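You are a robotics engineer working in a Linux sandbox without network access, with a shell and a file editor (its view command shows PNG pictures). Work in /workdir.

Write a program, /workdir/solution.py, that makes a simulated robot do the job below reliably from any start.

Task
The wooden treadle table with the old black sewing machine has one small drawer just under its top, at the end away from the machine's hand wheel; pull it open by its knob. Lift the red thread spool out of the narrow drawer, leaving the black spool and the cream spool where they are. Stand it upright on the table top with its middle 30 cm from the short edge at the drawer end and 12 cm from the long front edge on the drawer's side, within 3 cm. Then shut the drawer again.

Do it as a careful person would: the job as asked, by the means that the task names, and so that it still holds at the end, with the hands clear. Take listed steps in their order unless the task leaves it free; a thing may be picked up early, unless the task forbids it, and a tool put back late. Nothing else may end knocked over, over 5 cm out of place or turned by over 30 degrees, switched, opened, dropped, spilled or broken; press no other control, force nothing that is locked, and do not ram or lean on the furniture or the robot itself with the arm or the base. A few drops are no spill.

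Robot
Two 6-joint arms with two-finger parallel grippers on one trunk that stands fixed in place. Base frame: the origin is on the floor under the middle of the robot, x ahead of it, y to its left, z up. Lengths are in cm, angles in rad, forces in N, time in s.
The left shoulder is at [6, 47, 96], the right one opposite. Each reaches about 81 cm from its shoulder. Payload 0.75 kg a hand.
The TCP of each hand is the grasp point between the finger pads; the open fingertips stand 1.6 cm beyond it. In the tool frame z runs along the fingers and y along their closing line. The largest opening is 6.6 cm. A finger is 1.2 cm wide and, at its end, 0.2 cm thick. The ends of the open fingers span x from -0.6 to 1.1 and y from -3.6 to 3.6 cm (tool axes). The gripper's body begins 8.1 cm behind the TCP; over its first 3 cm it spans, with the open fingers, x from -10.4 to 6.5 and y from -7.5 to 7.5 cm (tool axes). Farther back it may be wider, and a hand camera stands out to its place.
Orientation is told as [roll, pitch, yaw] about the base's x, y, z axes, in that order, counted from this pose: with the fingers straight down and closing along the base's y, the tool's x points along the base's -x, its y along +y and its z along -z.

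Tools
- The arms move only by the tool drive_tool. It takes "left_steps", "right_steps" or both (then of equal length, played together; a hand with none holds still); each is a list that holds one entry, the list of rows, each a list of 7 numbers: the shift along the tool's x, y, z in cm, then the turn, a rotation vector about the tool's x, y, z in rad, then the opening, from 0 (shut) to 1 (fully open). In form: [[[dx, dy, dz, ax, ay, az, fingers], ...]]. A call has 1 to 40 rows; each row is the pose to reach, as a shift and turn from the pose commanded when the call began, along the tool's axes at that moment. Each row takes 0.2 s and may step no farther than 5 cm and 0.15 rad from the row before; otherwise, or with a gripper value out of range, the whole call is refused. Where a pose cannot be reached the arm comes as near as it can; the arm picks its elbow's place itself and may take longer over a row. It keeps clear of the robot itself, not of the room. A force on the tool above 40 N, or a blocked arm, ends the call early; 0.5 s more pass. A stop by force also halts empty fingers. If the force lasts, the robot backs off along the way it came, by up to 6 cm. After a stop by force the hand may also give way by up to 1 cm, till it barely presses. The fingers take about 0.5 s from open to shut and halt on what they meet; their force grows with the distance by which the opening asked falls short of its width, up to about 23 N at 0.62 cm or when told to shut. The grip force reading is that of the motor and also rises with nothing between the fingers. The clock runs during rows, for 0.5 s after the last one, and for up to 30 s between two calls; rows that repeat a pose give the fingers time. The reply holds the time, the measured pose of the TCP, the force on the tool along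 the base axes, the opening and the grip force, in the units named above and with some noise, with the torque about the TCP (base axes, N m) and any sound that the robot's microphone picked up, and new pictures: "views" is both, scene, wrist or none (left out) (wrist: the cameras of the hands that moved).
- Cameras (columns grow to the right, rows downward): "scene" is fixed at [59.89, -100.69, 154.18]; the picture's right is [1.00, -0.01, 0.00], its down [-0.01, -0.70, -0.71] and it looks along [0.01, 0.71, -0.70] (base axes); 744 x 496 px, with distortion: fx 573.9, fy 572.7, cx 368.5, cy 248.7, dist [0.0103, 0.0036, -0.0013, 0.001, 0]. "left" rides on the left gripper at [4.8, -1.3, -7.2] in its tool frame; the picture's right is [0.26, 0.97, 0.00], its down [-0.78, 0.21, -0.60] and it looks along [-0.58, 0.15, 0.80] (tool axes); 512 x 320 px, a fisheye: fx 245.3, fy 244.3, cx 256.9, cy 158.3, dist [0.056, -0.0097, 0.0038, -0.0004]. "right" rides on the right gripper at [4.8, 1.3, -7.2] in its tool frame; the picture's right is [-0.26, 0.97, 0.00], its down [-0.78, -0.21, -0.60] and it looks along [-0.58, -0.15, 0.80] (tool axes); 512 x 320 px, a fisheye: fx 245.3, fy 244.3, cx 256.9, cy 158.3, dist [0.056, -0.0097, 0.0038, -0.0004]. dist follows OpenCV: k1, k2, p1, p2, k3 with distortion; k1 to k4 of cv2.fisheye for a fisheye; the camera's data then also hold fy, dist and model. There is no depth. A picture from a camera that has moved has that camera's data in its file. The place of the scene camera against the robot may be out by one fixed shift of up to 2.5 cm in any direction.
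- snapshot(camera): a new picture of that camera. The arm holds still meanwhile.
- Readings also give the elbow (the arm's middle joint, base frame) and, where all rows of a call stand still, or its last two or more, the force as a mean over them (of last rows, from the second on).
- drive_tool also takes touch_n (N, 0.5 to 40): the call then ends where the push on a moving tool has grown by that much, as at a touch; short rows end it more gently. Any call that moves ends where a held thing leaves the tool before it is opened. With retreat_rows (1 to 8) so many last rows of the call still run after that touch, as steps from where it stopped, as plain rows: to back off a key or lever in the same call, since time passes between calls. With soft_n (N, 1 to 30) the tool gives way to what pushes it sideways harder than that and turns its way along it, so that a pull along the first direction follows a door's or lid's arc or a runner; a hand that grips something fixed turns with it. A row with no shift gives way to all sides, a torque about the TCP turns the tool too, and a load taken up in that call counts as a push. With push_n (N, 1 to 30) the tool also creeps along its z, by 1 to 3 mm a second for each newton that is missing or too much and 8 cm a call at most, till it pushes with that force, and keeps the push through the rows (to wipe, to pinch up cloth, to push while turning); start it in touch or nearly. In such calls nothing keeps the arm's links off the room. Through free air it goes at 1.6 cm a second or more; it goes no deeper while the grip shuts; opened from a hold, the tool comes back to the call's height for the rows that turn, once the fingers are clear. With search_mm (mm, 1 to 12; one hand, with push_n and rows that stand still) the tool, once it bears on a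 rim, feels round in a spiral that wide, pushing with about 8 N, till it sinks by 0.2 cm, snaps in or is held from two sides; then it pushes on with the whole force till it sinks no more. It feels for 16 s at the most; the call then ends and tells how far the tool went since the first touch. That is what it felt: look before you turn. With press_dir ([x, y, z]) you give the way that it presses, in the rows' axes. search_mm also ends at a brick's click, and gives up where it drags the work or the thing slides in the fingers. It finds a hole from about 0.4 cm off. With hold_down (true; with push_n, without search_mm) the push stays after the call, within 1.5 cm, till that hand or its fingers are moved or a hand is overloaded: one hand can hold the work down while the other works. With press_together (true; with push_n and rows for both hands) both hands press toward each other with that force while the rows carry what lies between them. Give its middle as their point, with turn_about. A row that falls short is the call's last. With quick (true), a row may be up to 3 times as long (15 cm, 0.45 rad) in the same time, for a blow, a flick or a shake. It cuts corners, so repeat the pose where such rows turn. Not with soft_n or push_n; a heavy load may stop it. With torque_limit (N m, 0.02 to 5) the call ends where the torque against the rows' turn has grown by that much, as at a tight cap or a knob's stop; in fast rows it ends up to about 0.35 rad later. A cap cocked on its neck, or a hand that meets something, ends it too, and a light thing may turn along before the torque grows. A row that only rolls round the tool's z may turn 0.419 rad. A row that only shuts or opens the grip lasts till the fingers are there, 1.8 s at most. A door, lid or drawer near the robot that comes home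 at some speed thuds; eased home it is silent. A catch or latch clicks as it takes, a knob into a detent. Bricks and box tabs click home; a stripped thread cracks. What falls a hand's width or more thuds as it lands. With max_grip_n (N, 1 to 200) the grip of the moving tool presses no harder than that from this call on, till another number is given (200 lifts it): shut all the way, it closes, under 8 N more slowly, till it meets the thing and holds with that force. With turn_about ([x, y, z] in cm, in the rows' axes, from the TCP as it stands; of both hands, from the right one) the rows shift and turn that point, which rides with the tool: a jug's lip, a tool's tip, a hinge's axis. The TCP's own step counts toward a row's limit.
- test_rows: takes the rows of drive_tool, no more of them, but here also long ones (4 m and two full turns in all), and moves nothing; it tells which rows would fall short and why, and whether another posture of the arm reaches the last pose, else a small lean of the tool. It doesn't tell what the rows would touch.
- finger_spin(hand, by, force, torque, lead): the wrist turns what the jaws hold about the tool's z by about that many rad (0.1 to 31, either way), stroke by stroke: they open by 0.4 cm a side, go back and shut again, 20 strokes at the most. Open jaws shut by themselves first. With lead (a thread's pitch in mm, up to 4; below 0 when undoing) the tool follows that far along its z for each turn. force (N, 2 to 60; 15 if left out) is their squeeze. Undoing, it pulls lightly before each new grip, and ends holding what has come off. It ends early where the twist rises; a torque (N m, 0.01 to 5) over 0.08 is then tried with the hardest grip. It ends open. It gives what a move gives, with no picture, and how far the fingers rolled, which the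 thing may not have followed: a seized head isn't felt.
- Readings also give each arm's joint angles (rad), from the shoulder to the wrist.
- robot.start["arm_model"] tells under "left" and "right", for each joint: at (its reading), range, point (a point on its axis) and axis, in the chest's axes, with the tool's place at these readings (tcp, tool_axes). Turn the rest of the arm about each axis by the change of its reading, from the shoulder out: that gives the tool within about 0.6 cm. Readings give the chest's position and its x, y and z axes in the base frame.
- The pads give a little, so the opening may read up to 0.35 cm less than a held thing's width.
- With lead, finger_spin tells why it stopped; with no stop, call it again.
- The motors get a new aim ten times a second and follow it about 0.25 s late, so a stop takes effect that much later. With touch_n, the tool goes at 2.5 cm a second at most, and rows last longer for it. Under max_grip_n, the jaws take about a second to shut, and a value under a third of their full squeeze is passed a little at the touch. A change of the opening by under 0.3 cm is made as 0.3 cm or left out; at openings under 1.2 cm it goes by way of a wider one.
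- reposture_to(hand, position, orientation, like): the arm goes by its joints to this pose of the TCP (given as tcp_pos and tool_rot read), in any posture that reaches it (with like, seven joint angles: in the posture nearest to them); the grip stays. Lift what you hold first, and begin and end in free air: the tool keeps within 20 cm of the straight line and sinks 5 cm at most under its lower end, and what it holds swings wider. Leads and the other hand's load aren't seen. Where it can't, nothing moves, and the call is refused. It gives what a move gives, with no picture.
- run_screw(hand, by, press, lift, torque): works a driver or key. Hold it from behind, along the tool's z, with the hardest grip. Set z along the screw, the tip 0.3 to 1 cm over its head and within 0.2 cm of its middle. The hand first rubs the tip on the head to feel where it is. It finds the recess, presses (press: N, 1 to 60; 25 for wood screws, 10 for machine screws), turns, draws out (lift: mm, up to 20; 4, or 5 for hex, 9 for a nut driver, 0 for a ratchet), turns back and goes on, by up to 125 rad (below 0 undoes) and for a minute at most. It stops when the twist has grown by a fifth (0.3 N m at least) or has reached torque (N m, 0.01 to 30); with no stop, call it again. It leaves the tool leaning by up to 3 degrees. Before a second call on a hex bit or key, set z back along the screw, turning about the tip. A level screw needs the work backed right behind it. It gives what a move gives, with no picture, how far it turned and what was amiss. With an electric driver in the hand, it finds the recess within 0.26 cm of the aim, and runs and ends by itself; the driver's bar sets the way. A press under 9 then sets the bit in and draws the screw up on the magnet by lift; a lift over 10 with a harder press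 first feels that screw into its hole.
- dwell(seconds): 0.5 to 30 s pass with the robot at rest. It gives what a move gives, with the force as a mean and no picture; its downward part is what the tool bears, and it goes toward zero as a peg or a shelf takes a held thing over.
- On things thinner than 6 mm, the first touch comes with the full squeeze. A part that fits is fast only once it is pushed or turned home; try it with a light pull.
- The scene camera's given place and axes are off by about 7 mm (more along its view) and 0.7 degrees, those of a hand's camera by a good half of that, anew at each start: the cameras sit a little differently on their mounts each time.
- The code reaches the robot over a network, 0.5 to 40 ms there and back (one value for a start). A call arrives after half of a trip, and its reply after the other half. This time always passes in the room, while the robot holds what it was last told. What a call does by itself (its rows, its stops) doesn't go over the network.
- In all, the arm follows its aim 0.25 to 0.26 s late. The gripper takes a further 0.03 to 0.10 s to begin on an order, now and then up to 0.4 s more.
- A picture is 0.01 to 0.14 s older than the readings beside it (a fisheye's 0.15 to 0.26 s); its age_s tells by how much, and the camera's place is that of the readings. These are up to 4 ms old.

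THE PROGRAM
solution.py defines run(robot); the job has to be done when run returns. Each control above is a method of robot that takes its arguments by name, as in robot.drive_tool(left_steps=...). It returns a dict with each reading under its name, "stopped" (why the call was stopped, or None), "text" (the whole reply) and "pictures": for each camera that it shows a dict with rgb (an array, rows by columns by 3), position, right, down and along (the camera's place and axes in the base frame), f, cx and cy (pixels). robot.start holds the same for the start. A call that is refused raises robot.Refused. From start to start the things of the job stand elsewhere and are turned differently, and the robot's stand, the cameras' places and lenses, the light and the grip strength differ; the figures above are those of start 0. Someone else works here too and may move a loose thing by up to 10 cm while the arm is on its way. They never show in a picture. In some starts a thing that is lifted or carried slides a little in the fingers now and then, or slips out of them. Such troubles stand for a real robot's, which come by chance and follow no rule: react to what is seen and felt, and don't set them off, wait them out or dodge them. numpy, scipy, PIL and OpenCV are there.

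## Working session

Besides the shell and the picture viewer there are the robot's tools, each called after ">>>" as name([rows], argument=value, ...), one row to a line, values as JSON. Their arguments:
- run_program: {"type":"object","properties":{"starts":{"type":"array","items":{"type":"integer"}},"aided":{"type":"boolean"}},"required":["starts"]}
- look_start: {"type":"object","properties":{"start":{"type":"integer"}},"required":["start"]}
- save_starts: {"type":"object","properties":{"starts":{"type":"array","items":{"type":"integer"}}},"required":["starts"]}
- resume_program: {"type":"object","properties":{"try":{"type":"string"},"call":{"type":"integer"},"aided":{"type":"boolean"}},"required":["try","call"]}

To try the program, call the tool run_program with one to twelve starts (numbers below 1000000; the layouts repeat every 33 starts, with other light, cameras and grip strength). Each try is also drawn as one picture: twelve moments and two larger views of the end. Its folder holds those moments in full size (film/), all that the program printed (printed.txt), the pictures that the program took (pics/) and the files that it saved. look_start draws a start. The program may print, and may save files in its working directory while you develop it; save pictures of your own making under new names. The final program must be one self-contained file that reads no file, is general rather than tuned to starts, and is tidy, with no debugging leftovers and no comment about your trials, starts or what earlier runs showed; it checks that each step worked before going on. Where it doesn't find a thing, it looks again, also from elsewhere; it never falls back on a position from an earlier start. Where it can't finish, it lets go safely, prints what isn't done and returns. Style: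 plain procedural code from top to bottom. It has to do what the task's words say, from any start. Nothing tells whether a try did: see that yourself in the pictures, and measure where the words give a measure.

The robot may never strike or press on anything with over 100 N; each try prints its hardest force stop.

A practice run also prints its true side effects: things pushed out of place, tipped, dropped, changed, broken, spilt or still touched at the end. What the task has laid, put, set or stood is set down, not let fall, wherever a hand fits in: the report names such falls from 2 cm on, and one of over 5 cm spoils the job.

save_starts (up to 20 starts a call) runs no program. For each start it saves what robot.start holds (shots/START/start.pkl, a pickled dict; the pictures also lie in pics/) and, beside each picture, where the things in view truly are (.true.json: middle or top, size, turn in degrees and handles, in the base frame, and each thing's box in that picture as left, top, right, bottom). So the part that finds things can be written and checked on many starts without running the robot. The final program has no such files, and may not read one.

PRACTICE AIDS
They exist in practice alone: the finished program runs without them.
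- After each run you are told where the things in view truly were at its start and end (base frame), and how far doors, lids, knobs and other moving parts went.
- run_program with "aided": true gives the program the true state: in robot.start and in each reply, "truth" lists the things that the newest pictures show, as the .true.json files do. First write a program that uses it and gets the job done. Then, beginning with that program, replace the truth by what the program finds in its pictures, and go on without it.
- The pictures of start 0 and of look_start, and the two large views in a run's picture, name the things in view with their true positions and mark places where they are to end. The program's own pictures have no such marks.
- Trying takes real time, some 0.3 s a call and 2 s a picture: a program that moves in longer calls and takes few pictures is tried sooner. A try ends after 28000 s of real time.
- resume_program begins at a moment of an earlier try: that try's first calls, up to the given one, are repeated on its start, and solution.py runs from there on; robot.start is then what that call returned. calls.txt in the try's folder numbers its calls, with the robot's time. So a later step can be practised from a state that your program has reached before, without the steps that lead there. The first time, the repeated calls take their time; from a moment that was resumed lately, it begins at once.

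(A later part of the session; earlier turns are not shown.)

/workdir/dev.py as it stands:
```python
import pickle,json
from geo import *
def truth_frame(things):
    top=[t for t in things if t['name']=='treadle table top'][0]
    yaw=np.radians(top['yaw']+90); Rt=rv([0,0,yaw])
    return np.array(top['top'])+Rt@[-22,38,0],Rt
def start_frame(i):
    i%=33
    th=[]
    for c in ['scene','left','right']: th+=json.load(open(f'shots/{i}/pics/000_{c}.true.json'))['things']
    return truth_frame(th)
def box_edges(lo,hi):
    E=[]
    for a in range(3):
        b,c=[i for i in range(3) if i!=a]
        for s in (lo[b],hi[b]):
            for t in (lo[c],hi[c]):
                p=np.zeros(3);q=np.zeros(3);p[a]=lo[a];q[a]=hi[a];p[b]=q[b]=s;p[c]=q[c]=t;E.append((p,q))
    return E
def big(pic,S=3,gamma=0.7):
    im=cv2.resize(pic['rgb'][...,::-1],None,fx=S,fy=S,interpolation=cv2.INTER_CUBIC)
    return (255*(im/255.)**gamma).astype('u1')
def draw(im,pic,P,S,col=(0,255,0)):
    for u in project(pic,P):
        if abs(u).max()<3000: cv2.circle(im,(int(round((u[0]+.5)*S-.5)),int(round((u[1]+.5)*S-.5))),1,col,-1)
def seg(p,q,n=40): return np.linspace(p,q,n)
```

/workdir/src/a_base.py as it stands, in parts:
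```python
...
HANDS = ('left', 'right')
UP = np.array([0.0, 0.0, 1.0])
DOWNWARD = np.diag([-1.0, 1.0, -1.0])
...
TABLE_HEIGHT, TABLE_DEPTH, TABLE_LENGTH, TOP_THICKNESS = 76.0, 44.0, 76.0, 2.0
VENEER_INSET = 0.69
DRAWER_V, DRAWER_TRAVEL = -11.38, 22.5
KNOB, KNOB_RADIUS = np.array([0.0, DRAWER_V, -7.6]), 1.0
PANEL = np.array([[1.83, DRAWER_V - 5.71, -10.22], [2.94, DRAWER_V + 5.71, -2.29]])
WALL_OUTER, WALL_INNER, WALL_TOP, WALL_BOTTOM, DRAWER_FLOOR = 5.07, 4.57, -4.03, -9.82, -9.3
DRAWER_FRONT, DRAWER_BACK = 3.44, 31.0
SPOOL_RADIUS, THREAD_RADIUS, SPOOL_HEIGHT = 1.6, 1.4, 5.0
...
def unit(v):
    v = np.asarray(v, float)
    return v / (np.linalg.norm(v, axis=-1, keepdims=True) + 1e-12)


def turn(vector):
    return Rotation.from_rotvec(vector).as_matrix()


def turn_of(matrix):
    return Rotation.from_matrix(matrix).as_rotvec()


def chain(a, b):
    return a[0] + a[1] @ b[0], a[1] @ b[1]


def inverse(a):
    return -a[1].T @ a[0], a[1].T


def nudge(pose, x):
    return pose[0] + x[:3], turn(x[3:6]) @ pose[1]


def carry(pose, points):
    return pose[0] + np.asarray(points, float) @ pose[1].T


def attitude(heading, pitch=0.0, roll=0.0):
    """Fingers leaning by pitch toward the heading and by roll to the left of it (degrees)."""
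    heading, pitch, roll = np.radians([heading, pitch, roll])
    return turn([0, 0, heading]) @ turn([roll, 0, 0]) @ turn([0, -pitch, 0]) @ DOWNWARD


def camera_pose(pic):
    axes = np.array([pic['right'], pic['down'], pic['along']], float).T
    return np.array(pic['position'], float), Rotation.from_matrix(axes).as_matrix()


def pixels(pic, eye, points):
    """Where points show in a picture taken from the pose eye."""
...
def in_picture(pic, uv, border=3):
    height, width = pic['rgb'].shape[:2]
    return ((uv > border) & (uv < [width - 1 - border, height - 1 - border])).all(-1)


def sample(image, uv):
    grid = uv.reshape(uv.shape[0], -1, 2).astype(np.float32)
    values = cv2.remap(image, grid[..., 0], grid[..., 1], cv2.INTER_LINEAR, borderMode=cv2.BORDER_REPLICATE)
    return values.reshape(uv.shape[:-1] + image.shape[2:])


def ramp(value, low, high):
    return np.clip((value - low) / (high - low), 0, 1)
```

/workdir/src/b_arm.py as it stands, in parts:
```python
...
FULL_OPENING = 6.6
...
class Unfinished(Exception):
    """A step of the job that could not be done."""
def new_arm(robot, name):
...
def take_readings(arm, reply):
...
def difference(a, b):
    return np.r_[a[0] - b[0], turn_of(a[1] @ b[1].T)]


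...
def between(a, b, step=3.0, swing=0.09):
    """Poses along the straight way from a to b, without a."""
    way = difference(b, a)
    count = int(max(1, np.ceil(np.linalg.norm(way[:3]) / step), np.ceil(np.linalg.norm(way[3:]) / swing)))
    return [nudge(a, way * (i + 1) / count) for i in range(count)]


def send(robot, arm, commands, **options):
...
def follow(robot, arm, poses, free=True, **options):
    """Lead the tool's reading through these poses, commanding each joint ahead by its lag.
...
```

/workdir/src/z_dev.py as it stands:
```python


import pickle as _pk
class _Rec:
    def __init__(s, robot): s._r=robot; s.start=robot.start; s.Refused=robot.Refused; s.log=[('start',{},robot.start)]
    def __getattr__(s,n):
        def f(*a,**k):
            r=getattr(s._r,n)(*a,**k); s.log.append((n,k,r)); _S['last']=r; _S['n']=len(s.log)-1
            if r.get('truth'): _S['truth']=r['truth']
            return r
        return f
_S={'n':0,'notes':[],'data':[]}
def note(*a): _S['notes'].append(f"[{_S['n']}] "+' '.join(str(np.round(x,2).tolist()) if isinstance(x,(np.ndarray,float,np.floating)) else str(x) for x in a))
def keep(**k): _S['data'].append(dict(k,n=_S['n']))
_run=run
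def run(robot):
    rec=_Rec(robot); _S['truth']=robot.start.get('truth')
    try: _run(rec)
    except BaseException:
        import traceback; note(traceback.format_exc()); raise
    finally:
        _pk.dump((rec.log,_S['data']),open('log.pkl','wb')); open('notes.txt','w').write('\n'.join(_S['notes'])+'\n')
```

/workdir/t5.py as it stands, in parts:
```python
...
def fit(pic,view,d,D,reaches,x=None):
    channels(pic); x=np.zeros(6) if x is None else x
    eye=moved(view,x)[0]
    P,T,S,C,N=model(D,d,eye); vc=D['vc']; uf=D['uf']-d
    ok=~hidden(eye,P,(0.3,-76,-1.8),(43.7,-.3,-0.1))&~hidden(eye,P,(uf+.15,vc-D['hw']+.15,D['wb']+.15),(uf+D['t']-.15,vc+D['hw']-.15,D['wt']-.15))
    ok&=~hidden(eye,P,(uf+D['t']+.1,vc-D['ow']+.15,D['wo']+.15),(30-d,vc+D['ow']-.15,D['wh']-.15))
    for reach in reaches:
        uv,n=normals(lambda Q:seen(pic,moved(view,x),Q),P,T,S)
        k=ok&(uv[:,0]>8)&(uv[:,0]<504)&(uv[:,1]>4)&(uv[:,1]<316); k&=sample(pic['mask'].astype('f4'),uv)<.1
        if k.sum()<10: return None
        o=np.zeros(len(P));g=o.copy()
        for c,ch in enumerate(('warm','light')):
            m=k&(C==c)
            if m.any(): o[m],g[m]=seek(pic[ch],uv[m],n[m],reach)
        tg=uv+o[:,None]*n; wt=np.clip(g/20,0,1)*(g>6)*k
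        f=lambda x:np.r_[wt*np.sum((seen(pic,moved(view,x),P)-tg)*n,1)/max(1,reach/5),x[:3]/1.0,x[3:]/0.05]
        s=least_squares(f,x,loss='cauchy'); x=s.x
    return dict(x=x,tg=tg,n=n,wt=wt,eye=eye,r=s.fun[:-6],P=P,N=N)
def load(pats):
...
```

View /workdir/z.png

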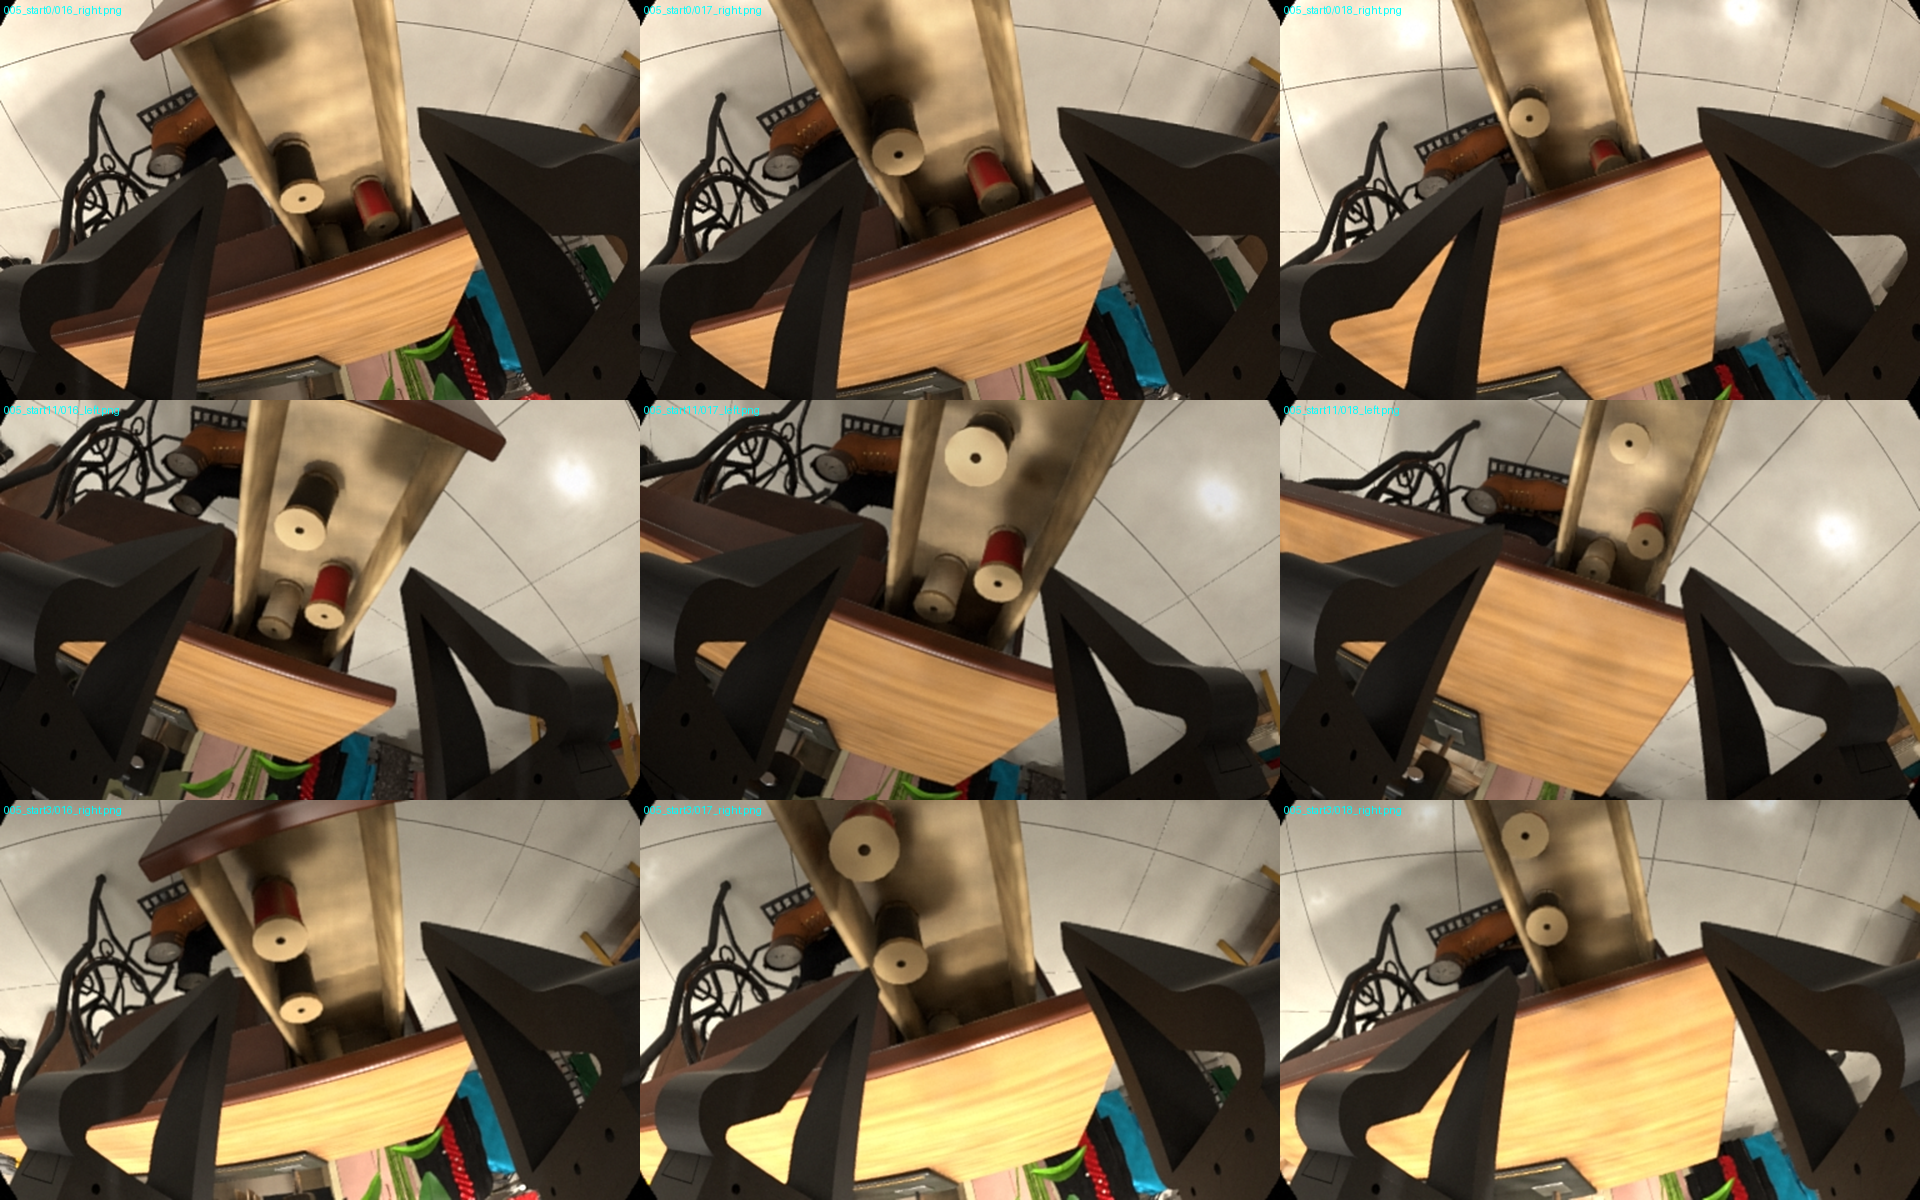

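```bash
cd /workdir && cat > src/c_shape.py <<'EOF'
# ---------------------------------------------------------------- shapes and room to move

# A finger's cross-sections: tool z, least and greatest x, and its inner and outer face from the pad.
FINGER_SECTIONS = np.array([[-7.2, -2.2, 2.2, 0.8, 2.85], [-5.5, -2.75, 2.65, 0.65, 2.85],
                            [-4.5, -2.75, 2.6, 0.55, 2.8], [-3.5, -2.2, 1.9, 0.45, 2.6],
                            [1.6, -0.2, 0.8, 0.0, 0.28]])
FINGERTIP = np.array([0.3, 0.0, 1.6])
SHOULDER = {'left': np.array([6.0, 47.0, 96.0]), 'right': np.array([6.0, -47.0, 96.0])}
UPPER_ARM, FOREARM, HAND_LENGTH = 30.58, 30.0, 20.0
PLATFORM = np.array([[-25.0, -60.5, 78.0], [18.5, 60.5, 83.6]])
TOP = np.array([[0.1, -TABLE_LENGTH, -TOP_THICKNESS + 0.1], [TABLE_DEPTH, 0.0, 0.0]])
MACHINE = np.array([[23.0, -68.0, 0.0], [41.0, -19.0, 28.0]])


def finger_points():
    points = []
    for z in (1.6, 1.2, 0.8, 0.3, -0.3, -1.0, -1.8, -2.6, -3.5, -4.5, -5.5, -6.4, -7.2):
        low, high, inner, outer = [np.interp(z, FINGER_SECTIONS[:, 0], FINGER_SECTIONS[:, i]) for i in range(1, 5)]
        points += [(x, y, z) for x in np.linspace(low, high, 3 if z > -1.5 else 4) for y in (inner, outer)]
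    return np.array(points)


def box_edge_points(low, high, step=1.5):
    ticks = [np.linspace(a, b, int(np.ceil((b - a) / step)) + 1) for a, b in zip(low, high)]
    grid = np.stack(np.meshgrid(*ticks, indexing='ij'), -1).reshape(-1, 3)
    return grid[(np.isclose(grid, low) | np.isclose(grid, high)).sum(1) >= 2]


def body_points(side):
    return np.vstack([box_edge_points((-2.1, -7.6, -9.9), (2.1, 7.6, -7.2)),
                      box_edge_points((-10.6, -2.3, -13.5), (-4.5, 2.3, -9.2), 2.3),
                      box_edge_points((3.7, 1.5 * side - 1.4, -9.3), (6.5, 1.5 * side + 1.4, -6.4)),
                      box_edge_points((-2.8, -2.8, -22.0), (2.8, 2.8, -10.0), 2.8)])


FINGER = finger_points()
BODY = {'left': body_points(-1), 'right': body_points(1)}


def hand_points(name, opening):
    finger = FINGER + [0, opening / 2, 0]
    return np.vstack([finger, finger * [1, -1, 1], BODY[name]])


def box_gap(points, box):
    beyond = np.maximum(box[0] - points, points - box[1])
    return np.linalg.norm(np.maximum(beyond, 0), axis=-1) + np.minimum(beyond.max(-1), 0)


def drawer_boxes(pulled, spread=0.0):
    """Panel, front wall, side walls and bottom; spread thickens the side walls outward."""
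    v, outer = DRAWER_V, WALL_OUTER + spread
    boxes = np.array([PANEL,
                      [[PANEL[1, 0], v - WALL_OUTER, WALL_BOTTOM], [DRAWER_FRONT, v + WALL_OUTER, WALL_TOP]],
                      [[PANEL[1, 0], v + WALL_INNER, WALL_BOTTOM], [DRAWER_BACK, v + outer, WALL_TOP]],
                      [[PANEL[1, 0], v - outer, WALL_BOTTOM], [DRAWER_BACK, v - WALL_INNER, WALL_TOP]],
                      [[PANEL[1, 0], v - outer, WALL_BOTTOM - spread], [DRAWER_BACK, v + outer, DRAWER_FLOOR]]])
    return boxes - [pulled, 0, 0]


def spool_gap(points, spool):
    """A spool is its middle and the direction of its axis."""
    offset = points - spool[0]
    along = offset @ spool[1]
    side = np.sqrt(np.maximum((offset**2).sum(-1) - along**2, 0)) - SPOOL_RADIUS
    end = abs(along) - SPOOL_HEIGHT / 2
    return np.hypot(np.maximum(side, 0), np.maximum(end, 0)) + np.minimum(np.maximum(side, end), 0)


def room_gap(world, points):
    """Distance of each set of points (table frame) from the furniture and the spools to be left alone."""
    gaps = [box_gap(points, box) for box in (TOP, MACHINE, *drawer_boxes(world['pulled'], 2.0))]
    gaps += [spool_gap(points, spool) for spool in world['others']]
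    return np.min(gaps, axis=(0, -1))


def arm_slack(world, name, positions, axes):
    """How far tool poses (table frame) are from the arm's limits, roughly in cm."""
    positions, axes = carry(world['table'], positions), world['table'][1] @ axes
    along = axes[..., 2]
    wrist = positions - HAND_LENGTH * along - SHOULDER[name]
    span = np.linalg.norm(wrist, axis=-1)
    reach = np.clip(span, 5, UPPER_ARM + FOREARM - 1e-3)
    level = unit(wrist * [1, 1, 0])
    side = np.cross(UP, level)
    rise = np.arcsin(wrist[..., 2] / span)
    shoulder = rise + np.arccos((UPPER_ARM**2 + reach**2 - FOREARM**2) / (2 * UPPER_ARM * reach))
    slope = (rise - np.arccos((FOREARM**2 + reach**2 - UPPER_ARM**2) / (2 * FOREARM * reach)))[..., None]
    forearm = np.cos(slope) * level + np.sin(slope) * UP
    bend = np.arccos(np.clip((along * forearm).sum(-1), -1, 1))
    twist = np.arctan2((along * side).sum(-1), (along * np.cross(side, forearm)).sum(-1))
    hinge = unit(np.cross(forearm, along))
    spin = np.arccos(np.clip((hinge * axes[..., 1]).sum(-1), -1, 1))
    body = positions[..., None, :] + BODY[name][::2] @ np.swapaxes(axes, -1, -2)
    return np.min([UPPER_ARM + FOREARM - span, 15 * (shoulder - 0.15), 8 * (bend - 0.1), 8 * (2.15 - bend),
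                   6 * (2.9 - abs(twist)), 6 * (2.95 - spin), box_gap(body, PLATFORM).min(-1) + 0.5], axis=0)


EOF
cat > src/d_see.py <<'EOF'
# ---------------------------------------------------------------- seeing

WARM, LIGHT = 0, 1
FIXED, ON_DRAWER, ON_SPOOL = 0, 1, 2


def find_table(pic):
    """The table's pose from the wooden top in the scene picture, or None."""
    rgb = cv2.GaussianBlur(pic['rgb'].astype(np.float32), (0, 0), 1.0)
    tint = (rgb[..., 0] - rgb[..., 2]) / (rgb.sum(2) + 10)
    bright = ramp(rgb.max(2), 70, 110)
    wood = ramp(tint - np.percentile(tint[bright > 0.9], 30), 0.07, 0.13)
    classes = np.dstack([wood * bright, (1 - wood) * ramp(rgb.max(2), 100, 140)]).astype(np.float32)
    grid = np.stack(np.meshgrid(np.arange(-30.0, 170), np.arange(-150.0, 150), [TABLE_HEIGHT], indexing='ij'), -1)
    uv = pixels(pic, camera_pose(pic), grid[:, :, 0])
    wood, floor = np.moveaxis(sample(classes, uv) * in_picture(pic, uv)[..., None], -1, 0)
    around = np.stack(np.meshgrid(np.arange(-52.0, 53), np.arange(-52.0, 53), indexing='ij'), -1)
    best_score, best = 0.2 * TABLE_DEPTH * TABLE_LENGTH, None
    for heading in np.radians(np.arange(-100, 101, 2.0)):
        axes = turn(heading * UP)
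        u, v = np.moveaxis(around @ axes[:2, :2], -1, 0)
        beyond = np.maximum(abs(u) - TABLE_DEPTH / 2, abs(v) - TABLE_LENGTH / 2)
        top = 1 - ramp(beyond, -1, 0)
        bare = (1 - top) * (beyond < 5) + ((u > 2) & (u < 16) & (abs(v) < 17))
        score = cv2.filter2D(wood, -1, (top - 2 * bare).astype(np.float32), borderType=cv2.BORDER_CONSTANT)
        score -= cv2.filter2D(floor, -1, (2 * top).astype(np.float32), borderType=cv2.BORDER_CONSTANT)
        i, j = np.unravel_index(np.argmax(score), score.shape)
        if score[i, j] > best_score:
            best_score = score[i, j]
            best = grid[i, j, 0] + axes @ [-TABLE_DEPTH / 2, TABLE_LENGTH / 2, 0], axes
    return best


def new_view(pic):
    """A picture with the colour channels in which things are sought."""
    rgb = cv2.GaussianBlur(pic['rgb'].astype(np.float32), (0, 0), 0.6)
    red, green, blue = np.moveaxis(rgb, -1, 0)
    return dict(pic, channels=np.dstack([0.6 * (red - blue), 8 * np.sqrt(green + 4)]),
                red=(red - green) / (red + green + 16), covered=np.zeros(red.shape, np.float32))


def cover_fingers(view, mount, width):
    for side in (-1, 1):
        uv = pixels(view, mount, (FINGER + [0, width / 2, 0]) * [1, side, 1])
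        cv2.fillConvexPoly(view['covered'], cv2.convexHull(uv.astype(np.int32)), 1.0)
    view['covered'] = cv2.dilate(view['covered'], np.ones((11, 11), np.uint8))


def edge(points, tangents, higher, channel, rides=FIXED):
    """Rows of edge points: place, tangent, the side on which the channel is higher, channel, carrier."""
    ones = np.ones((len(points), 1))
    return np.hstack([points, ones * unit(tangents), ones * higher, ones * channel, ones * rides])


def straight(start, end, count, *rest):
    return edge(np.linspace(start, end, count), np.subtract(end, start), *rest)


def box_outline(box, eye, counts, inside, channel):
    rows = []
    for a in np.flatnonzero(counts):
        b, c = [i for i in range(3) if i != a]
        for i, j in ((0, 0), (0, 1), (1, 0), (1, 1)):
            if ((eye[b] - box[i, b]) * (2 * i - 1) > 0) != ((eye[c] - box[j, c]) * (2 * j - 1) > 0):
                ends, inward = box.copy(), np.zeros(3)
                ends[:, a] += [0.5, -0.5]
                ends[:, b], ends[:, c], inward[b], inward[c] = box[i, b], box[j, c], 1 - 2 * i, 1 - 2 * j
                rows.append(straight(*ends, counts[a], inside * inward, channel, ON_DRAWER))
    return rows


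def table_edges(pulled, eye):
    a, depth, length = VENEER_INSET, TABLE_DEPTH, TABLE_LENGTH
    rows = [straight((a, -1.5, 0), (a, -25, 0), 24, (1, 0, 0), WARM),
            straight((a, -27, 0), (a, 2 - length, 0), 20, (1, 0, 0), WARM),
            straight((1.5, -a, 0), (depth - 2, -a, 0), 28, (0, -1, 0), WARM),
            straight((depth - a, -1.5, 0), (depth - a, -20, 0), 10, (-1, 0, 0), WARM),
            straight((2, a - length, 0), (depth - 2, a - length, 0), 14, (0, 1, 0), WARM)]
    if eye[0] < -1:
        rows.append(straight((0.44, -1, -1.75), (0.44, -4.5, -1.75), 6, -UP, LIGHT))
    rows += box_outline(PANEL - [pulled, 0, 0], eye, (0, 14, 8), -1, LIGHT)
    if pulled > 4:
        box = np.array([[PANEL[1, 0] - pulled, DRAWER_V - WALL_OUTER, WALL_BOTTOM],
                        [2.0, DRAWER_V + WALL_OUTER, WALL_TOP]])
        rows += box_outline(box, eye, (int(pulled), 0, 0), 1, WARM)
    return np.vstack(rows)


def spool_edges(spool, eye, rides):
    """The rim of the end that faces the camera, the hole in it, and the sides of the thread."""
    middle, axis = spool
    axis = axis * np.sign((eye - middle) @ axis)
    across = unit(np.cross(axis, eye - middle))
    toward = np.cross(across, axis)
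    angles = np.linspace(0, 2 * np.pi, 20, endpoint=False)[:, None]
    outward = np.cos(angles) * across + np.sin(angles) * toward
    end = middle + axis * SPOOL_HEIGHT / 2
    far = outward[outward @ toward < 0.35]
    rows = [edge(end + SPOOL_RADIUS * far, np.cross(axis, far), -far, LIGHT, rides),
            edge(end + 0.3 * outward[::2], np.cross(axis, outward[::2]), outward[::2], LIGHT, rides)]
    lean = min(THREAD_RADIUS / abs((eye - middle) @ toward), 0.95)
    for side in (-1, 1):
        normal = side * np.sqrt(1 - lean**2) * across + lean * toward
        line = middle + THREAD_RADIUS * normal
        rows.append(straight(line - 1.9 * axis, line + 1.2 * axis, 7, normal, LIGHT, rides))
    return np.vstack(rows)


def hidden(world, eye, points, spools):
    """Which points the furniture or these spools hide."""
    ray = points - eye
    ray[abs(ray) < 1e-9] = 1e-9
    near = 1 - 0.3 / np.linalg.norm(ray, axis=-1)
    result = np.zeros(points.shape[:-1], bool)
    for box in (TOP, MACHINE, *drawer_boxes(world['pulled'])):
        a, b = (box[0] + 0.12 - eye) / ray, (box[1] - 0.12 - eye) / ray
        enter, leave = np.minimum(a, b).max(-1), np.maximum(a, b).min(-1)
        result |= (enter < leave) & (leave > 0) & (enter < near)
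    for middle, axis in spools:
        start, along = (eye - middle) @ axis, ray @ axis + 1e-9
        offset, across = eye - middle - start * axis, ray - along[..., None] * axis
        square = (across**2).sum(-1) + 1e-9
        closest = -(across @ offset) / square
        half = np.sqrt(np.maximum(closest**2 - (offset @ offset - (SPOOL_RADIUS + 0.1)**2) / square, 0))
        a, b = (-SPOOL_HEIGHT / 2 - start) / along, (SPOOL_HEIGHT / 2 - start) / along
        enter = np.maximum(closest - half, np.minimum(a, b))
        result |= (enter < np.minimum(closest + half, np.maximum(a, b))) & (enter > 0) & (enter < near)
    return result


def clear_in(view, uv):
    return in_picture(view, uv, 5) & (sample(view['covered'], uv) < 0.1)


def edge_normals(view, eye, edges):
    uv = pixels(view, eye, edges[..., :3])
    normal = unit(pixels(view, eye, edges[..., :3] + 0.05 * edges[..., 3:6]) - uv)[..., ::-1] * [1, -1]
    higher = pixels(view, eye, edges[..., :3] + 0.05 * edges[..., 6:9]) - uv
    return uv, normal * np.sign((normal * higher).sum(-1, keepdims=True))


def seek_edges(view, uv, normal, channel, reach):
    """Offset along each normal to the best rise of its channel, and the height of that rise."""
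    steps = np.arange(-reach - 2, reach + 2.01, 0.5)
    line = uv[:, None] + steps[:, None] * normal[:, None]
    beside = 1.2 * normal[:, None, ::-1] * [1, -1]
    index = np.arange(len(uv))
    profile = sum(sample(view['channels'], line + k * beside) for k in (-1, 0, 1))[index, :, channel.astype(int)] / 3
    rise, steps = profile[:, 6:] - profile[:, :-6], steps[3:-3]
    best = 1 + np.argmax((rise * np.exp(-0.5 * (steps / reach)**2))[:, 1:-1], 1)
    for _ in range(2):
        here = rise[index, best]
        best = np.clip(best + (rise[index, best + 1] > here) - (rise[index, best - 1] > here), 1, len(steps) - 2)
    a, b, c = rise[index, best - 1], rise[index, best], rise[index, best + 1]
    return steps[best] + 0.25 * np.clip((a - c) / np.minimum(a - 2 * b + c, -1e-6), -2, 2), b


def fit_edges(view, eye, edges, doubt, start, reaches):
    """Fit the camera's pose (6), the drawer's pull (1) and the spool's shift (3) to the edges.

    Returns the changes, how many points lie on an edge of the picture, and the changes' spread.
    """
    def placed(x):
        rows = edges.copy()
        rows[edges[:, 10] == ON_DRAWER, 0] -= x[6]
        rows[edges[:, 10] == ON_SPOOL, :3] += x[7:]
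        return nudge(eye, x), rows

    def project(x):
        pose, rows = placed(x)
        return pixels(view, pose, rows[:, :3])

    x = start.copy()
    for reach in reaches:
        uv, normal = edge_normals(view, *placed(x))
        offset, rise = seek_edges(view, uv, normal, edges[:, 9], reach)
        trust = ramp(rise, 4, 16) * clear_in(view, uv)
        slopes = np.array([((project(x + 1e-4 * e) - uv) * normal).sum(1) / 1e-4 for e in np.eye(10)]).T * doubt
        noise, step = max(1.0, reach / 5), np.zeros(10)
        for width in (4, 2, 1, 1, 1):
            miss = (offset - slopes @ step) / noise
            weight = trust / (1 + (miss / width)**2) / noise**2
            system = slopes.T @ (slopes * weight[:, None]) + np.eye(10)
            step = np.linalg.solve(system, slopes.T @ (weight * offset) - x / doubt)
        x = x + step * doubt
    return x, (trust * (abs(miss) < 1.5)).sum(), doubt[:, None] * np.linalg.inv(system) * doubt


def fit_view(world, view, eye, doubt, spool=None, tries=10):
    """The best fit from several starting guesses: changes, share of edges matched, spread."""
    rng = np.random.default_rng(0)
    spools = world['others'] + ([spool] if spool else [])

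    def edges_from(position):
        rows = table_edges(world['pulled'], position)
        rows = rows[~hidden(world, position, rows[:, :3], spools)]
        if spool:
            extra = spool_edges(spool, position, ON_SPOOL)
            core = [(spool[0] - 0.3 * spool[1] * np.sign((position - spool[0]) @ spool[1]), spool[1])]
            rows = np.vstack([rows, extra[~hidden(world, position, extra[:, :3], world['others'])]])
        return rows

    edges, fits = edges_from(eye[0]), []
    for i in range(tries):
        start = rng.normal(size=10) * doubt * (i > 0)
        x, matched, _ = fit_edges(view, eye, edges, doubt, start, (24, 14, 8, 4, 3) if i != 1 else (8, 4, 3))
        fits.append((matched - 0.5 * ((x / doubt)**2).sum(), i, x))
    x = max(fits)[2]
    edges = edges_from(eye[0] + x[:3])
    x, matched, spread = fit_edges(view, eye, edges, doubt, x, (5, 3, 3))
    showing = clear_in(view, pixels(view, nudge(eye, x), edges[:, :3])).sum()
    return x, matched / max(showing, 40), spread


def fit_mount(view, mount):
    """The camera's pose on the hand, from the outline of the fully open fingertips."""
    rows = []
    for side in (-1, 1):
        a, b = np.array([-0.155, side * 3.287, 1.6]), np.array([0.779, side * 3.287, 1.6])
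        c = b + [0, side * 0.294, 0]
        inner, outer = np.array([-0.353, side * 0.095, -1]), np.array([0.217, side * 0.38, -1])
        rows += [straight(a + 0.2 * (b - a), a + 0.8 * (b - a), 6, (0, -side / 2, 1), LIGHT),
                 straight(a + 0.3 * inner, a + 3 * inner, 12, (-1, -side, 0), LIGHT),
                 straight(c + 0.3 * outer, c + 3 * outer, 12, (1, side, 1), LIGHT)]
    edges = np.vstack(rows)
    uv, normal = edge_normals(view, mount, edges)
    shifts = np.stack(np.meshgrid(np.arange(-32.0, 33, 2), np.arange(-32.0, 33, 2)), -1).reshape(-1, 1, 2)
    light = view['channels'][..., LIGHT].copy()
    contrast = sample(light, uv + shifts + 4 * normal) - sample(light, uv + shifts - 4 * normal)
    shift = shifts[np.argmax(np.clip(contrast, -10, 25).sum(1)), 0]
    start = np.zeros(10)
    start[:3] = -mount[1][:, :2] @ shift * np.linalg.norm(FINGERTIP - mount[0]) / view['f']
    doubt = np.array([0.3] * 3 + [0.004] * 3 + [1e-3] * 4)
    x, matched, _ = fit_edges(view, mount, edges, doubt, start, (8, 5, 3, 3))
    return nudge(mount, x), matched / len(edges)


EOF
cat > d5.py <<'EOF'
for f in ('a_base','b_arm','c_shape','d_see'): exec(open(f'src/{f}.py').read())
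import pickle,time
from dev import start_frame
np.set_printoptions(linewidth=200,suppress=True)
class Rb: pass
for i in range(33):
    s=pickle.load(open(f'shots/{i}/start.pkl','rb')); T=start_frame(i); Rb.start=s
    pic=s['pictures']['scene']; tb=find_table(pic); w=dict(pulled=0,others=[])
    v=new_view(pic); eye=chain(inverse(tb),camera_pose(pic)); t=time.time()
    # rotate about table: translation doubt large
    x,q,sp=fit_view(w,v,eye,np.array([3,3,1.5,.012,.012,.025,.01,.01,.01,.01]))
    e2=nudge(eye,x); t2=chain(camera_pose(pic),inverse(e2))
    hd=np.degrees(turn_of(t2[1]@T[1].T))
    out=f"{i} q{q:.2f} {((carry(t2,KNOB)-carry(T,KNOB))@T[1]).round(1)} {hd.round(1)} {time.time()-t:.2f}s"
    for h in HANDS:
        a=new_arm(Rb,h); p=s['pictures'][h]; m0=chain(inverse(a['read']),camera_pose(p)); m,q=fit_mount(new_view(p),m0)
        out+=f" | {(m[0]-m0[0]).round(2)} {q:.2f}"
    print(out)
print(m0[0])
EOF
python3 d5.py
```

```text
0 q0.95 [-0.5  1.3 -2.3] [-0.6 -0.5 -0.2] 0.06s | [ 0.02  0.05 -0.41] 0.80 | [-0.31 -0.03  0.27] 0.88
1 q0.97 [-0.6  0.7 -0.2] [-0.1  0.1 -0.3] 0.06s | [ 0.02 -0.1  -0.24] 0.84 | [-0.28 -0.31  0.12] 0.87
2 q0.83 [-2.4 -2.   0.9] [-0.5  0.1 -0.3] 0.06s | [-0.25 -0.25 -0.19] 0.90 | [ 0.33  0.01 -0.41] 0.71
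3 q0.97 [ 2.2 -3.6 -1.6] [ 0.2 -0.5 -0.4] 0.06s | [ 0.22  0.25 -0.51] 0.78 | [ 0.2  -0.07  0.04] 0.77
4 q0.76 [ 1.  -2.3 -0.6] [-0.3  0.2 -0.9] 0.06s | [-0.2  -0.49  0.11] 0.44 | [ 0.43  0.39 -0.09] 0.93
5 q0.90 [ 1.1 -1.9 -0.3] [ 0.1 -0.4 -0.2] 0.06s | [ 0.04 -0.04 -0.06] 0.85 | [0.2  0.42 0.14] 1.00
6 q0.79 [-0.9 -2.2 -0.5] [-0.7 -0.3  0.5] 0.07s | [0.37 0.13 0.16] 0.89 | [-0.89  0.3   0.15] 0.79
7 q0.62 [ 0.1  0.5 -0. ] [-0.4  0.1  0.9] 0.06s | [-0.04 -0.43  0.08] 0.95 | [-0.03 -0.23 -0.14] 0.81
8 q0.89 [ 3.9  0.4 -0.1] [ 0.3 -0.5  0.8] 0.05s | [-0.1  -0.05  0.65] 0.85 | [ 0.62 -0.02 -0.17] 0.92
9 q0.70 [-0.5 -2.3 -1.1] [-0.8  0.1  0.4] 0.06s | [-0.48 -0.24  0.07] 0.85 | [-0.64 -0.21  0.84] 0.90
10 q0.88 [ 1.4 -1.   1.4] [ 0.6 -0.2  0. ] 0.06s | [ 0.38 -0.11 -0.13] 0.87 | [ 0.05 -0.07  0.02] 0.81
11 q0.90 [ 3.4 -1.3 -0.8] [-1.  -0.3  0.5] 0.06s | [ 0.52  0.1  -0.33] 0.77 | [ 0.22 -0.14  0.21] 0.93
12 q0.92 [-1.   1.4 -0.7] [-0.3  0.1  0.2] 0.05s | [ 0.14  0.18 -0.52] 1.00 | [ 0.3  -0.04  0.41] 0.43
13 q0.97 [ 0.5  1.8 -0.6] [-0.3 -0.5  0.1] 0.05s | [ 0.38 -0.28  0.1 ] 1.00 | [-0.22  0.   -0.22] 0.82
14 q0.83 [-1.2 -1.1  0.9] [-0.2  0.3  0. ] 0.06s | [-0.29 -0.14  0.65] 0.81 | [-0.17 -0.13  0.45] 0.98
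15 q0.89 [ 1.1 -1.4 -0.8] [ 0.1 -0.7  1.1] 0.06s | [-0.26 -0.16  0.15] 0.89 | [ 0.45 -0.02 -0.37] 0.99
16 q0.97 [0.3 1.6 0.9] [ 0.3 -0.3 -0.5] 0.06s | [-0.03  0.19 -0.04] 1.00 | [ 0.2  -0.13 -0.09] 0.94
17 q0.95 [ 0.2  2.3 -0.3] [-0.  -0.8  0.1] 0.05s | [-0.12 -0.38  0.22] 1.00 | [ 0.04 -0.08  0.46] 0.76
18 q0.87 [2.3 1.1 0.5] [-0.6 -0.6  0.7] 0.06s | [ 0.17 -0.32  0.19] 0.82 | [0.01 0.26 0.47] 0.98
19 q0.82 [ 1.5 -1.  -0.9] [-0.1 -0.3 -0.6] 0.05s | [ 0.32 -0.18 -0.57] 0.78 | [-0.28 -0.23  0.17] 1.00
20 q0.99 [0.7 2.2 0.1] [-0.3 -0.6  0.6] 0.06s | [ 0.36 -0.01 -0.04] 1.00 | [ 0.17 -0.38 -0.42] 0.58
21 q0.75 [ 0.6 -0.4 -0.2] [-0.7 -0.3 -0.1] 0.06s | [-0.49 -0.14  0.23] 0.85 | [-0.09  0.1   0.3 ] 0.87
22 q0.94 [-0.1  1.1 -0.9] [-0.2 -0.7 -0.2] 0.06s | [-0.02 -0.18  0.04] 1.00 | [-0.35  0.32  0.6 ] 0.81
23 q0.91 [ 1.1  0.8 -0.6] [ 0.1 -0.3  0.5] 0.06s | [ 0.03 -0.45  0.13] 0.83 | [ 0.2   0.45 -0.06] 0.97
24 q0.67 [ 1.6 -1.6 -1.3] [-0.3  0.3 -0.5] 0.06s | [-0.01  0.42 -0.  ] 0.90 | [-0.05 -0.    0.54] 0.96
25 q0.96 [-0.  -0.2 -0.4] [ 0.3 -0.  -1. ] 0.05s | [0.25 0.11 0.24] 0.92 | [ 0.1  -0.24  0.08] 0.96
26 q0.70 [ 1.9 -2.6 -1.9] [ 0.1 -0.  -0.4] 0.06s | [-0.46  0.35  0.41] 0.88 | [-0.35 -0.01  0.26] 0.97
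27 q0.99 [ 2.3 -2.  -0.3] [-0.  -0.4 -0.3] 0.06s | [-0.02 -0.02  0.04] 1.00 | [0.11 0.01 0.21] 0.91
28 q0.95 [-3.  -0.8 -0.2] [-0.2 -0.2 -0. ] 0.05s | [-0.73  0.31  1.27] 1.00 | [ 0.12 -0.24 -0.2 ] 0.78
29 q0.65 [-0.3  2.6 -1.4] [-0.1 -0.1  0.2] 0.06s | [-0.41 -0.4  -0.33] 0.93 | [-0.1  -0.2   0.64] 1.00
30 q0.74 [ 0.5 -1.3 -1. ] [-0.6 -0.7  0.5] 0.06s | [-0.09  0.12  0.09] 0.78 | [ 0.21  0.26 -0.01] 0.97
31 q0.99 [ 3.9 -1.1  2.2] [ 0.6 -0.1 -1. ] 0.05s | [-0.48  0.04 -0.47] 0.75 | [-0.3  -0.11 -0.02] 0.40
32 q0.90 [-0.  -2.4 -0.9] [-0.6 -1.1  0.2] 0.06s | [-0.06 -0.01 -0.3 ] 0.76 | [ 0.28  0.55 -0.12] 0.83
[ 4.87326479  1.29843961 -7.31570535]
```

```bash
cd /workdir && cat > src/e_move.py <<'EOF'
# ---------------------------------------------------------------- moving about the table

def tool_pose(world, arm):
    """Where the tool truly is in the table's frame: its reading, put right by the last look."""
    position, axes = chain(inverse(world['table']), arm['read'])
    return position + arm['shift'], arm['skew'] @ axes


def reading_for(world, arm, pose):
    return chain(world['table'], (pose[0] - arm['shift'], arm['skew'].T @ pose[1]))


def shifted(pose, shift):
    return pose[0] + shift, pose[1]


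def placing(point, axes, target):
    """The tool pose with these axes that has this point of the tool at the target."""
    return np.asarray(target, float) - axes @ point, axes


def way_through(start, stops, step=3.0):
    poses = []
    for stop in stops:
        poses += between(poses[-1] if poses else start, stop, step)
    return poses


def go(robot, world, arm, stops, step=3.0, **options):
    poses = way_through(tool_pose(world, arm), stops, step)
    return follow(robot, arm, [reading_for(world, arm, pose) for pose in poses], **options)


def settle(robot, world, arm, pose, within=0.15, tries=3, **options):
    for _ in range(tries):
        if np.linalg.norm(difference(pose, tool_pose(world, arm)) * [1, 1, 1, 8, 8, 8]) < within:
            break
        if go(robot, world, arm, [pose], 1.0, **options):
            break


def set_fingers(robot, arm, opening, **options):
    arm['opening'] = opening
    send(robot, arm, [arm['command']] * 3, **options)


def relax(robot, arm):
    """Stop pressing: command the pose that the tool has."""
    arm['offset'] = np.zeros(6)
    send(robot, arm, between(arm['command'], arm['read'], 1.0))


def rooms(world, name, poses, opening):
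    """For each tool pose, the hand's distance from the furniture and the arm's from its limits."""
    positions, axes = np.array([p[0] for p in poses]), np.array([p[1] for p in poses])
    points = positions[:, None] + hand_points(name, opening) @ np.swapaxes(axes, 1, 2)
    return room_gap(world, points), arm_slack(world, name, positions, axes)


def travel(robot, world, arm, goal):
    """Bring the empty hand to the goal, straight or over what is in the way."""
    here = tool_pose(world, arm)
    crowded = dict(world, others=world['others'] + ([world['red']] if world['red'] else []))
    ways = [[goal]] + [[shifted(p, max(height - p[0][2], 0) * UP) for p in (here, goal)] + [goal]
                       for height in (0, 4, 8, 14, 20)]
    scores = []
    for i, stops in enumerate(ways):
        gap, slack = rooms(crowded, arm['name'], [here] + way_through(here, stops, 1.5), arm['opening'])
        wanted = min(2.5, gap[0], gap[-1])
        scores.append(min(gap.min() - wanted, 0) + 0.3 * min(slack.min() - min(1, slack[0], slack[-1]), 0) - 0.1 * i)
    stopped = go(robot, world, arm, ways[np.argmax(scores)])
    note('travel', arm['name'], goal[0], np.argmax(scores), max(scores), 'miss', difference(goal, tool_pose(world, arm)), stopped or '')  # DEV
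    if stopped:
        raise Unfinished('the arm was stopped on its way: ' + stopped)


def park(robot, arm):
    side = 1 if arm['name'] == 'left' else -1
    raised = np.r_[arm['read'][0][:2], max(arm['read'][0][2], TABLE_HEIGHT + 18)], arm['read'][1]
    follow(robot, arm, way_through(arm['read'], [raised, (np.array([32, 40 * side, 106.0]), DOWNWARD)], 4.0))


def look(robot, world, arm, doubt=(0.8, 0.03), pull_doubt=0.01, spool=None, spool_doubt=(0.4, 0.4, 0.01)):
    """Fit a picture from the hand to the table; this puts the hand's reading right.

    Returns the view, with the spool as found there, or None if the picture does not fit.
    """
    view = new_view(robot.snapshot(camera=arm['name'])['pictures'][arm['name']])
    if arm['width'] > FULL_OPENING - 0.03:
        # The fingers are dark, so their outline is clearest in the brightest of all such pictures.
        arm['brightest'] = np.maximum(arm['brightest'], view['channels'])
        arm['mount'], share = fit_mount(dict(view, channels=arm['brightest']), arm['given mount'])
    cover_fingers(view, arm['mount'], arm['width'])
    eye = chain(tool_pose(world, arm), arm['mount'])
    doubts = np.array([doubt[0]] * 3 + [doubt[1]] * 3 + [pull_doubt, *spool_doubt])
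    x, share, spread = fit_view(world, view, eye, doubts, spool, 10 if doubt[0] < 1 else 40)
    note('look', arm['name'], 'x', x * [1, 1, 1, 57, 57, 57, 1, 1, 1, 1], 'share', share, 'sd', np.sqrt(np.diag(spread))[:3], 'pulled', world['pulled'] + x[6])  # DEV
    keep(kind='look', hand=arm['name'], eye=nudge(eye, x), mount=arm['mount'], share=share, pulled=world['pulled'] + x[6], read=arm['read'], joints=arm['joints'], spread=spread, width=arm['width'], others=list(world['others']), spool=spool and (spool[0] + x[7:], spool[1]), table=world['table'])  # DEV
    if share < 0.45:
        return None
    view['eye'] = nudge(eye, x)
    view['spool'] = spool and (spool[0] + x[7:], spool[1])
    world['pulled'] += x[6]
    true, read = chain(view['eye'], inverse(arm['mount'])), chain(inverse(world['table']), arm['read'])
    arm['shift'], arm['skew'] = true[0] - read[0], true[1] @ read[1].T
    return view


def best_stand(world, name, tip, choices):
    """Of these attitudes, the first that leaves the arm and the open hand good room with the fingertips at tip."""
    poses = [placing(FINGERTIP, attitude(*choice), tip) for choice in choices]
    gap, slack = rooms(world, name, poses, FULL_OPENING)
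    return poses[np.argmax(np.minimum(np.minimum(gap, slack), 2.0) - 0.002 * np.arange(len(poses)))]


def take_bearings(robot, world, arm):
    """Look at the table's corner from well above, from elsewhere if need be."""
    arm['opening'] = FULL_OPENING
    choices = [(0, pitch, roll) for roll in (0, 15, -15, 30, -30, 45, -45) for pitch in (10, 20, 30)]
    for tip in ((-9, -14, 16), (-13, -22, 20), (-12, -6, 22)):
        travel(robot, world, arm, best_stand(world, arm['name'], tip, choices))
        if look(robot, world, arm, (1.5 if world['seen'] else 2.5, 0.04)):
            if not world['seen']:
                world['table'], arm['shift'] = chain(world['table'], (-arm['shift'], np.eye(3))), np.zeros(3)
            world['seen'] = True
            return
    raise Unfinished("the table was not found in the hand's pictures")


def use_arm(robot, world, name):
    """Make this the working arm, with the other one out of its way."""
    arms = world['arms']
    if world['working'] != name:
        park(robot, arms['left' if name == 'right' else 'right'])
        world['working'] = name
        take_bearings(robot, world, arms[name])
    return arms[name]


def wake_arm(robot, name):
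    arm = new_arm(robot, name)
    pic = robot.start['pictures'][name]
    mount = chain(inverse(arm['read']), camera_pose(pic))
    arm.update({'shift': np.zeros(3), 'skew': np.eye(3), 'mount': mount, 'given mount': mount,
                'brightest': new_view(pic)['channels']})
    # Rows count from the commanded pose, so make that a known one.
    reply = robot.reposture_to(hand=name, position=robot.start[name + '_tcp_pos'],
                               orientation=robot.start[name + '_tool_rot'], like=robot.start[name + '_joint angles'])
    take_readings(arm, reply)
    return arm


def locate_table(robot, world):
    pic = robot.start['pictures']['scene']
    for attempt in range(2):
        rough = find_table(pic)
        if rough:
            eye = chain(inverse(rough), camera_pose(pic))
            doubt = np.array([3, 3, 1.5, 0.012, 0.012, 0.025] + [0.01] * 4)
            x, share, _ = fit_view(world, new_view(pic), eye, doubt, tries=30)
            if share > 0.55 or (attempt and share > 0.3):
                origin, axes = chain(camera_pose(pic), inverse(nudge(eye, x)))
                return np.r_[origin[:2], TABLE_HEIGHT], turn(turn_of(axes)[2] * UP)
        for arm in world['arms'].values():
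            park(robot, arm)
        pic = robot.snapshot(camera='scene')['pictures']['scene']
    raise Unfinished('the table was not found')


# ---------------------------------------------------------------- the drawer

KNOB_GRIP = np.array([0.3, 0.0, 0.4])


def knob_pose(axes, pulled):
    return placing(KNOB_GRIP, axes, KNOB - [pulled, 0, 0])


def plan_slide(world, target):
    """The hand and attitude that take the knob farthest toward the target, and how far."""
    stations = np.linspace(world['pulled'], target, 12)
    best = (-np.inf,)
    for name in HANDS:
        for pitch in range(10, 56, 5):
            for roll in range(-45, 46, 5):
                axes = attitude(0, pitch, roll)
                poses = [knob_pose(axes, pulled) for pulled in stations]
                poses.insert(0, shifted(poses[0], -5 * axes[:, 2]))
                positions = np.array([pose[0] for pose in poses])
                points = positions[:, None] + hand_points(name, 4.6) @ axes.T
                panel = box_gap(points[1], PANEL - [stations[0], 0, 0]).min()
                slack = arm_slack(world, name, positions, np.array([axes] * len(poses)))
                room = np.minimum(np.minimum(box_gap(points, TOP).min(1) / 1.0, slack / 1.5), panel / 0.45)
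                room = np.minimum.accumulate(room)[1:]
                merit = np.arange(12) / 11 + 3 * np.minimum(room - 1, 0) + 0.1 * np.minimum(room, 2)
                merit += 0.1 * (name == world['working']) - 0.001 * abs(roll) + 0.2 * (np.arange(12) == 11)
                far = 3 + np.argmax(merit[3:])
                if merit[far] > best[0]:
                    best = merit[far], name, axes, stations[far], (pitch, roll, room[far])
    note('slide plan', best[1], best[3], best[4])  # DEV
    return best[1:4]


def approach(robot, world, arm, goal, back, **options):
    """Stand back from the goal and look, till the hand is where it is meant to be."""
    stand = shifted(goal, back)
    travel(robot, world, arm, stand)
    for _ in range(3):
        view = look(robot, world, arm, **options)
        if view and np.linalg.norm(stand[0] - tool_pose(world, arm)[0]) < 0.8:
            return view
        settle(robot, world, arm, stand, tries=2)
    return view


def slide_drawer(robot, world, target):
    """One go at the knob toward the target. Returns whether the drawer met its stop."""
    name, axes, far = plan_slide(world, target)
    arm = use_arm(robot, world, name)
    arm['opening'] = FULL_OPENING
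    if not approach(robot, world, arm, knob_pose(axes, world['pulled']), -5 * axes[:, 2], pull_doubt=0.3):
        take_bearings(robot, world, arm)
        return False
    start, way = world['pulled'], np.sign(far - world['pulled'])
    arm['opening'] = 4.6
    go(robot, world, arm, [shifted(knob_pose(axes, start), -3 * axes[:, 2]), knob_pose(axes, start)], 1.0)
    settle(robot, world, arm, knob_pose(axes, start), 0.25, 2)
    set_fingers(robot, arm, 0.0)
    note('knob', arm['width'], difference(tool_pose(world, arm), knob_pose(axes, start)))  # DEV
    at_stop = False
    if abs(arm['width'] - 2 * KNOB_RADIUS) < 0.7:
        held = tool_pose(world, arm)
        length, home = abs(far - start), far == target
        aims = [(0.5, 0.25), (max(length - 2.5, 0.6), 0.8), (length + 0.3 * home, 0.3)]
        for aim, step in aims + [(length + 1.2, 0.3), (length + 2.2, 0.3)] * int(home):
            before = tool_pose(world, arm)[0]
            stopped = go(robot, world, arm, [shifted(held, [-way * aim, 0, 0])], step, free=False)
            moved = way * (before - tool_pose(world, arm)[0])[0]
            note('  slid', aim, moved, arm['width'], arm['force'], stopped or '')  # DEV
            if arm['width'] < KNOB_RADIUS:
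                break
            world['pulled'] = np.clip(start + (held[0] - tool_pose(world, arm)[0])[0], 0, DRAWER_TRAVEL)
            at_stop = aim > length + 1 and (moved < 0.3 or bool(stopped))
            if stopped or at_stop:
                break
        relax(robot, arm)
    set_fingers(robot, arm, 4.6)
    go(robot, world, arm, [shifted(tool_pose(world, arm), -5 * axes[:, 2])], 1.5)
    set_fingers(robot, arm, FULL_OPENING)
    return at_stop


EOF
cat > e2.py <<'EOF'
def run(robot):
    world = {'pulled': 0.0, 'others': [], 'red': None, 'seen': False, 'working': None}
    world['arms'] = {name: wake_arm(robot, name) for name in HANDS}
    world['table'] = locate_table(robot, world)
    for _ in range(4):
        if slide_drawer(robot, world, DRAWER_TRAVEL): break
    arm = world['arms'][world['working']]
    for tip, pitches in (((-12, DRAWER_V, 3), (15, 10, 5)), ((-5, DRAWER_V, -1.5), (45, 40, 35))):
        travel(robot, world, arm, best_stand(world, arm['name'], tip, [(0, p, r) for r in (0, 10, -10, 20, -20) for p in pitches]))
        look(robot, world, arm, pull_doubt=0.3)
    note(arm['name'], arm['lag']*1000)
EOF
cat > mk.sh <<'EOF'
#!/bin/bash
cat src/a_base.py src/b_arm.py src/c_shape.py src/d_see.py src/e_move.py "$@" src/z_dev.py > solution.py
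python3 -m pyflakes solution.py 2>/dev/null || python3 -c "import ast;ast.parse(open('solution.py').read())"
EOF
./mk.sh e2.py
```

```text
(no output)
```

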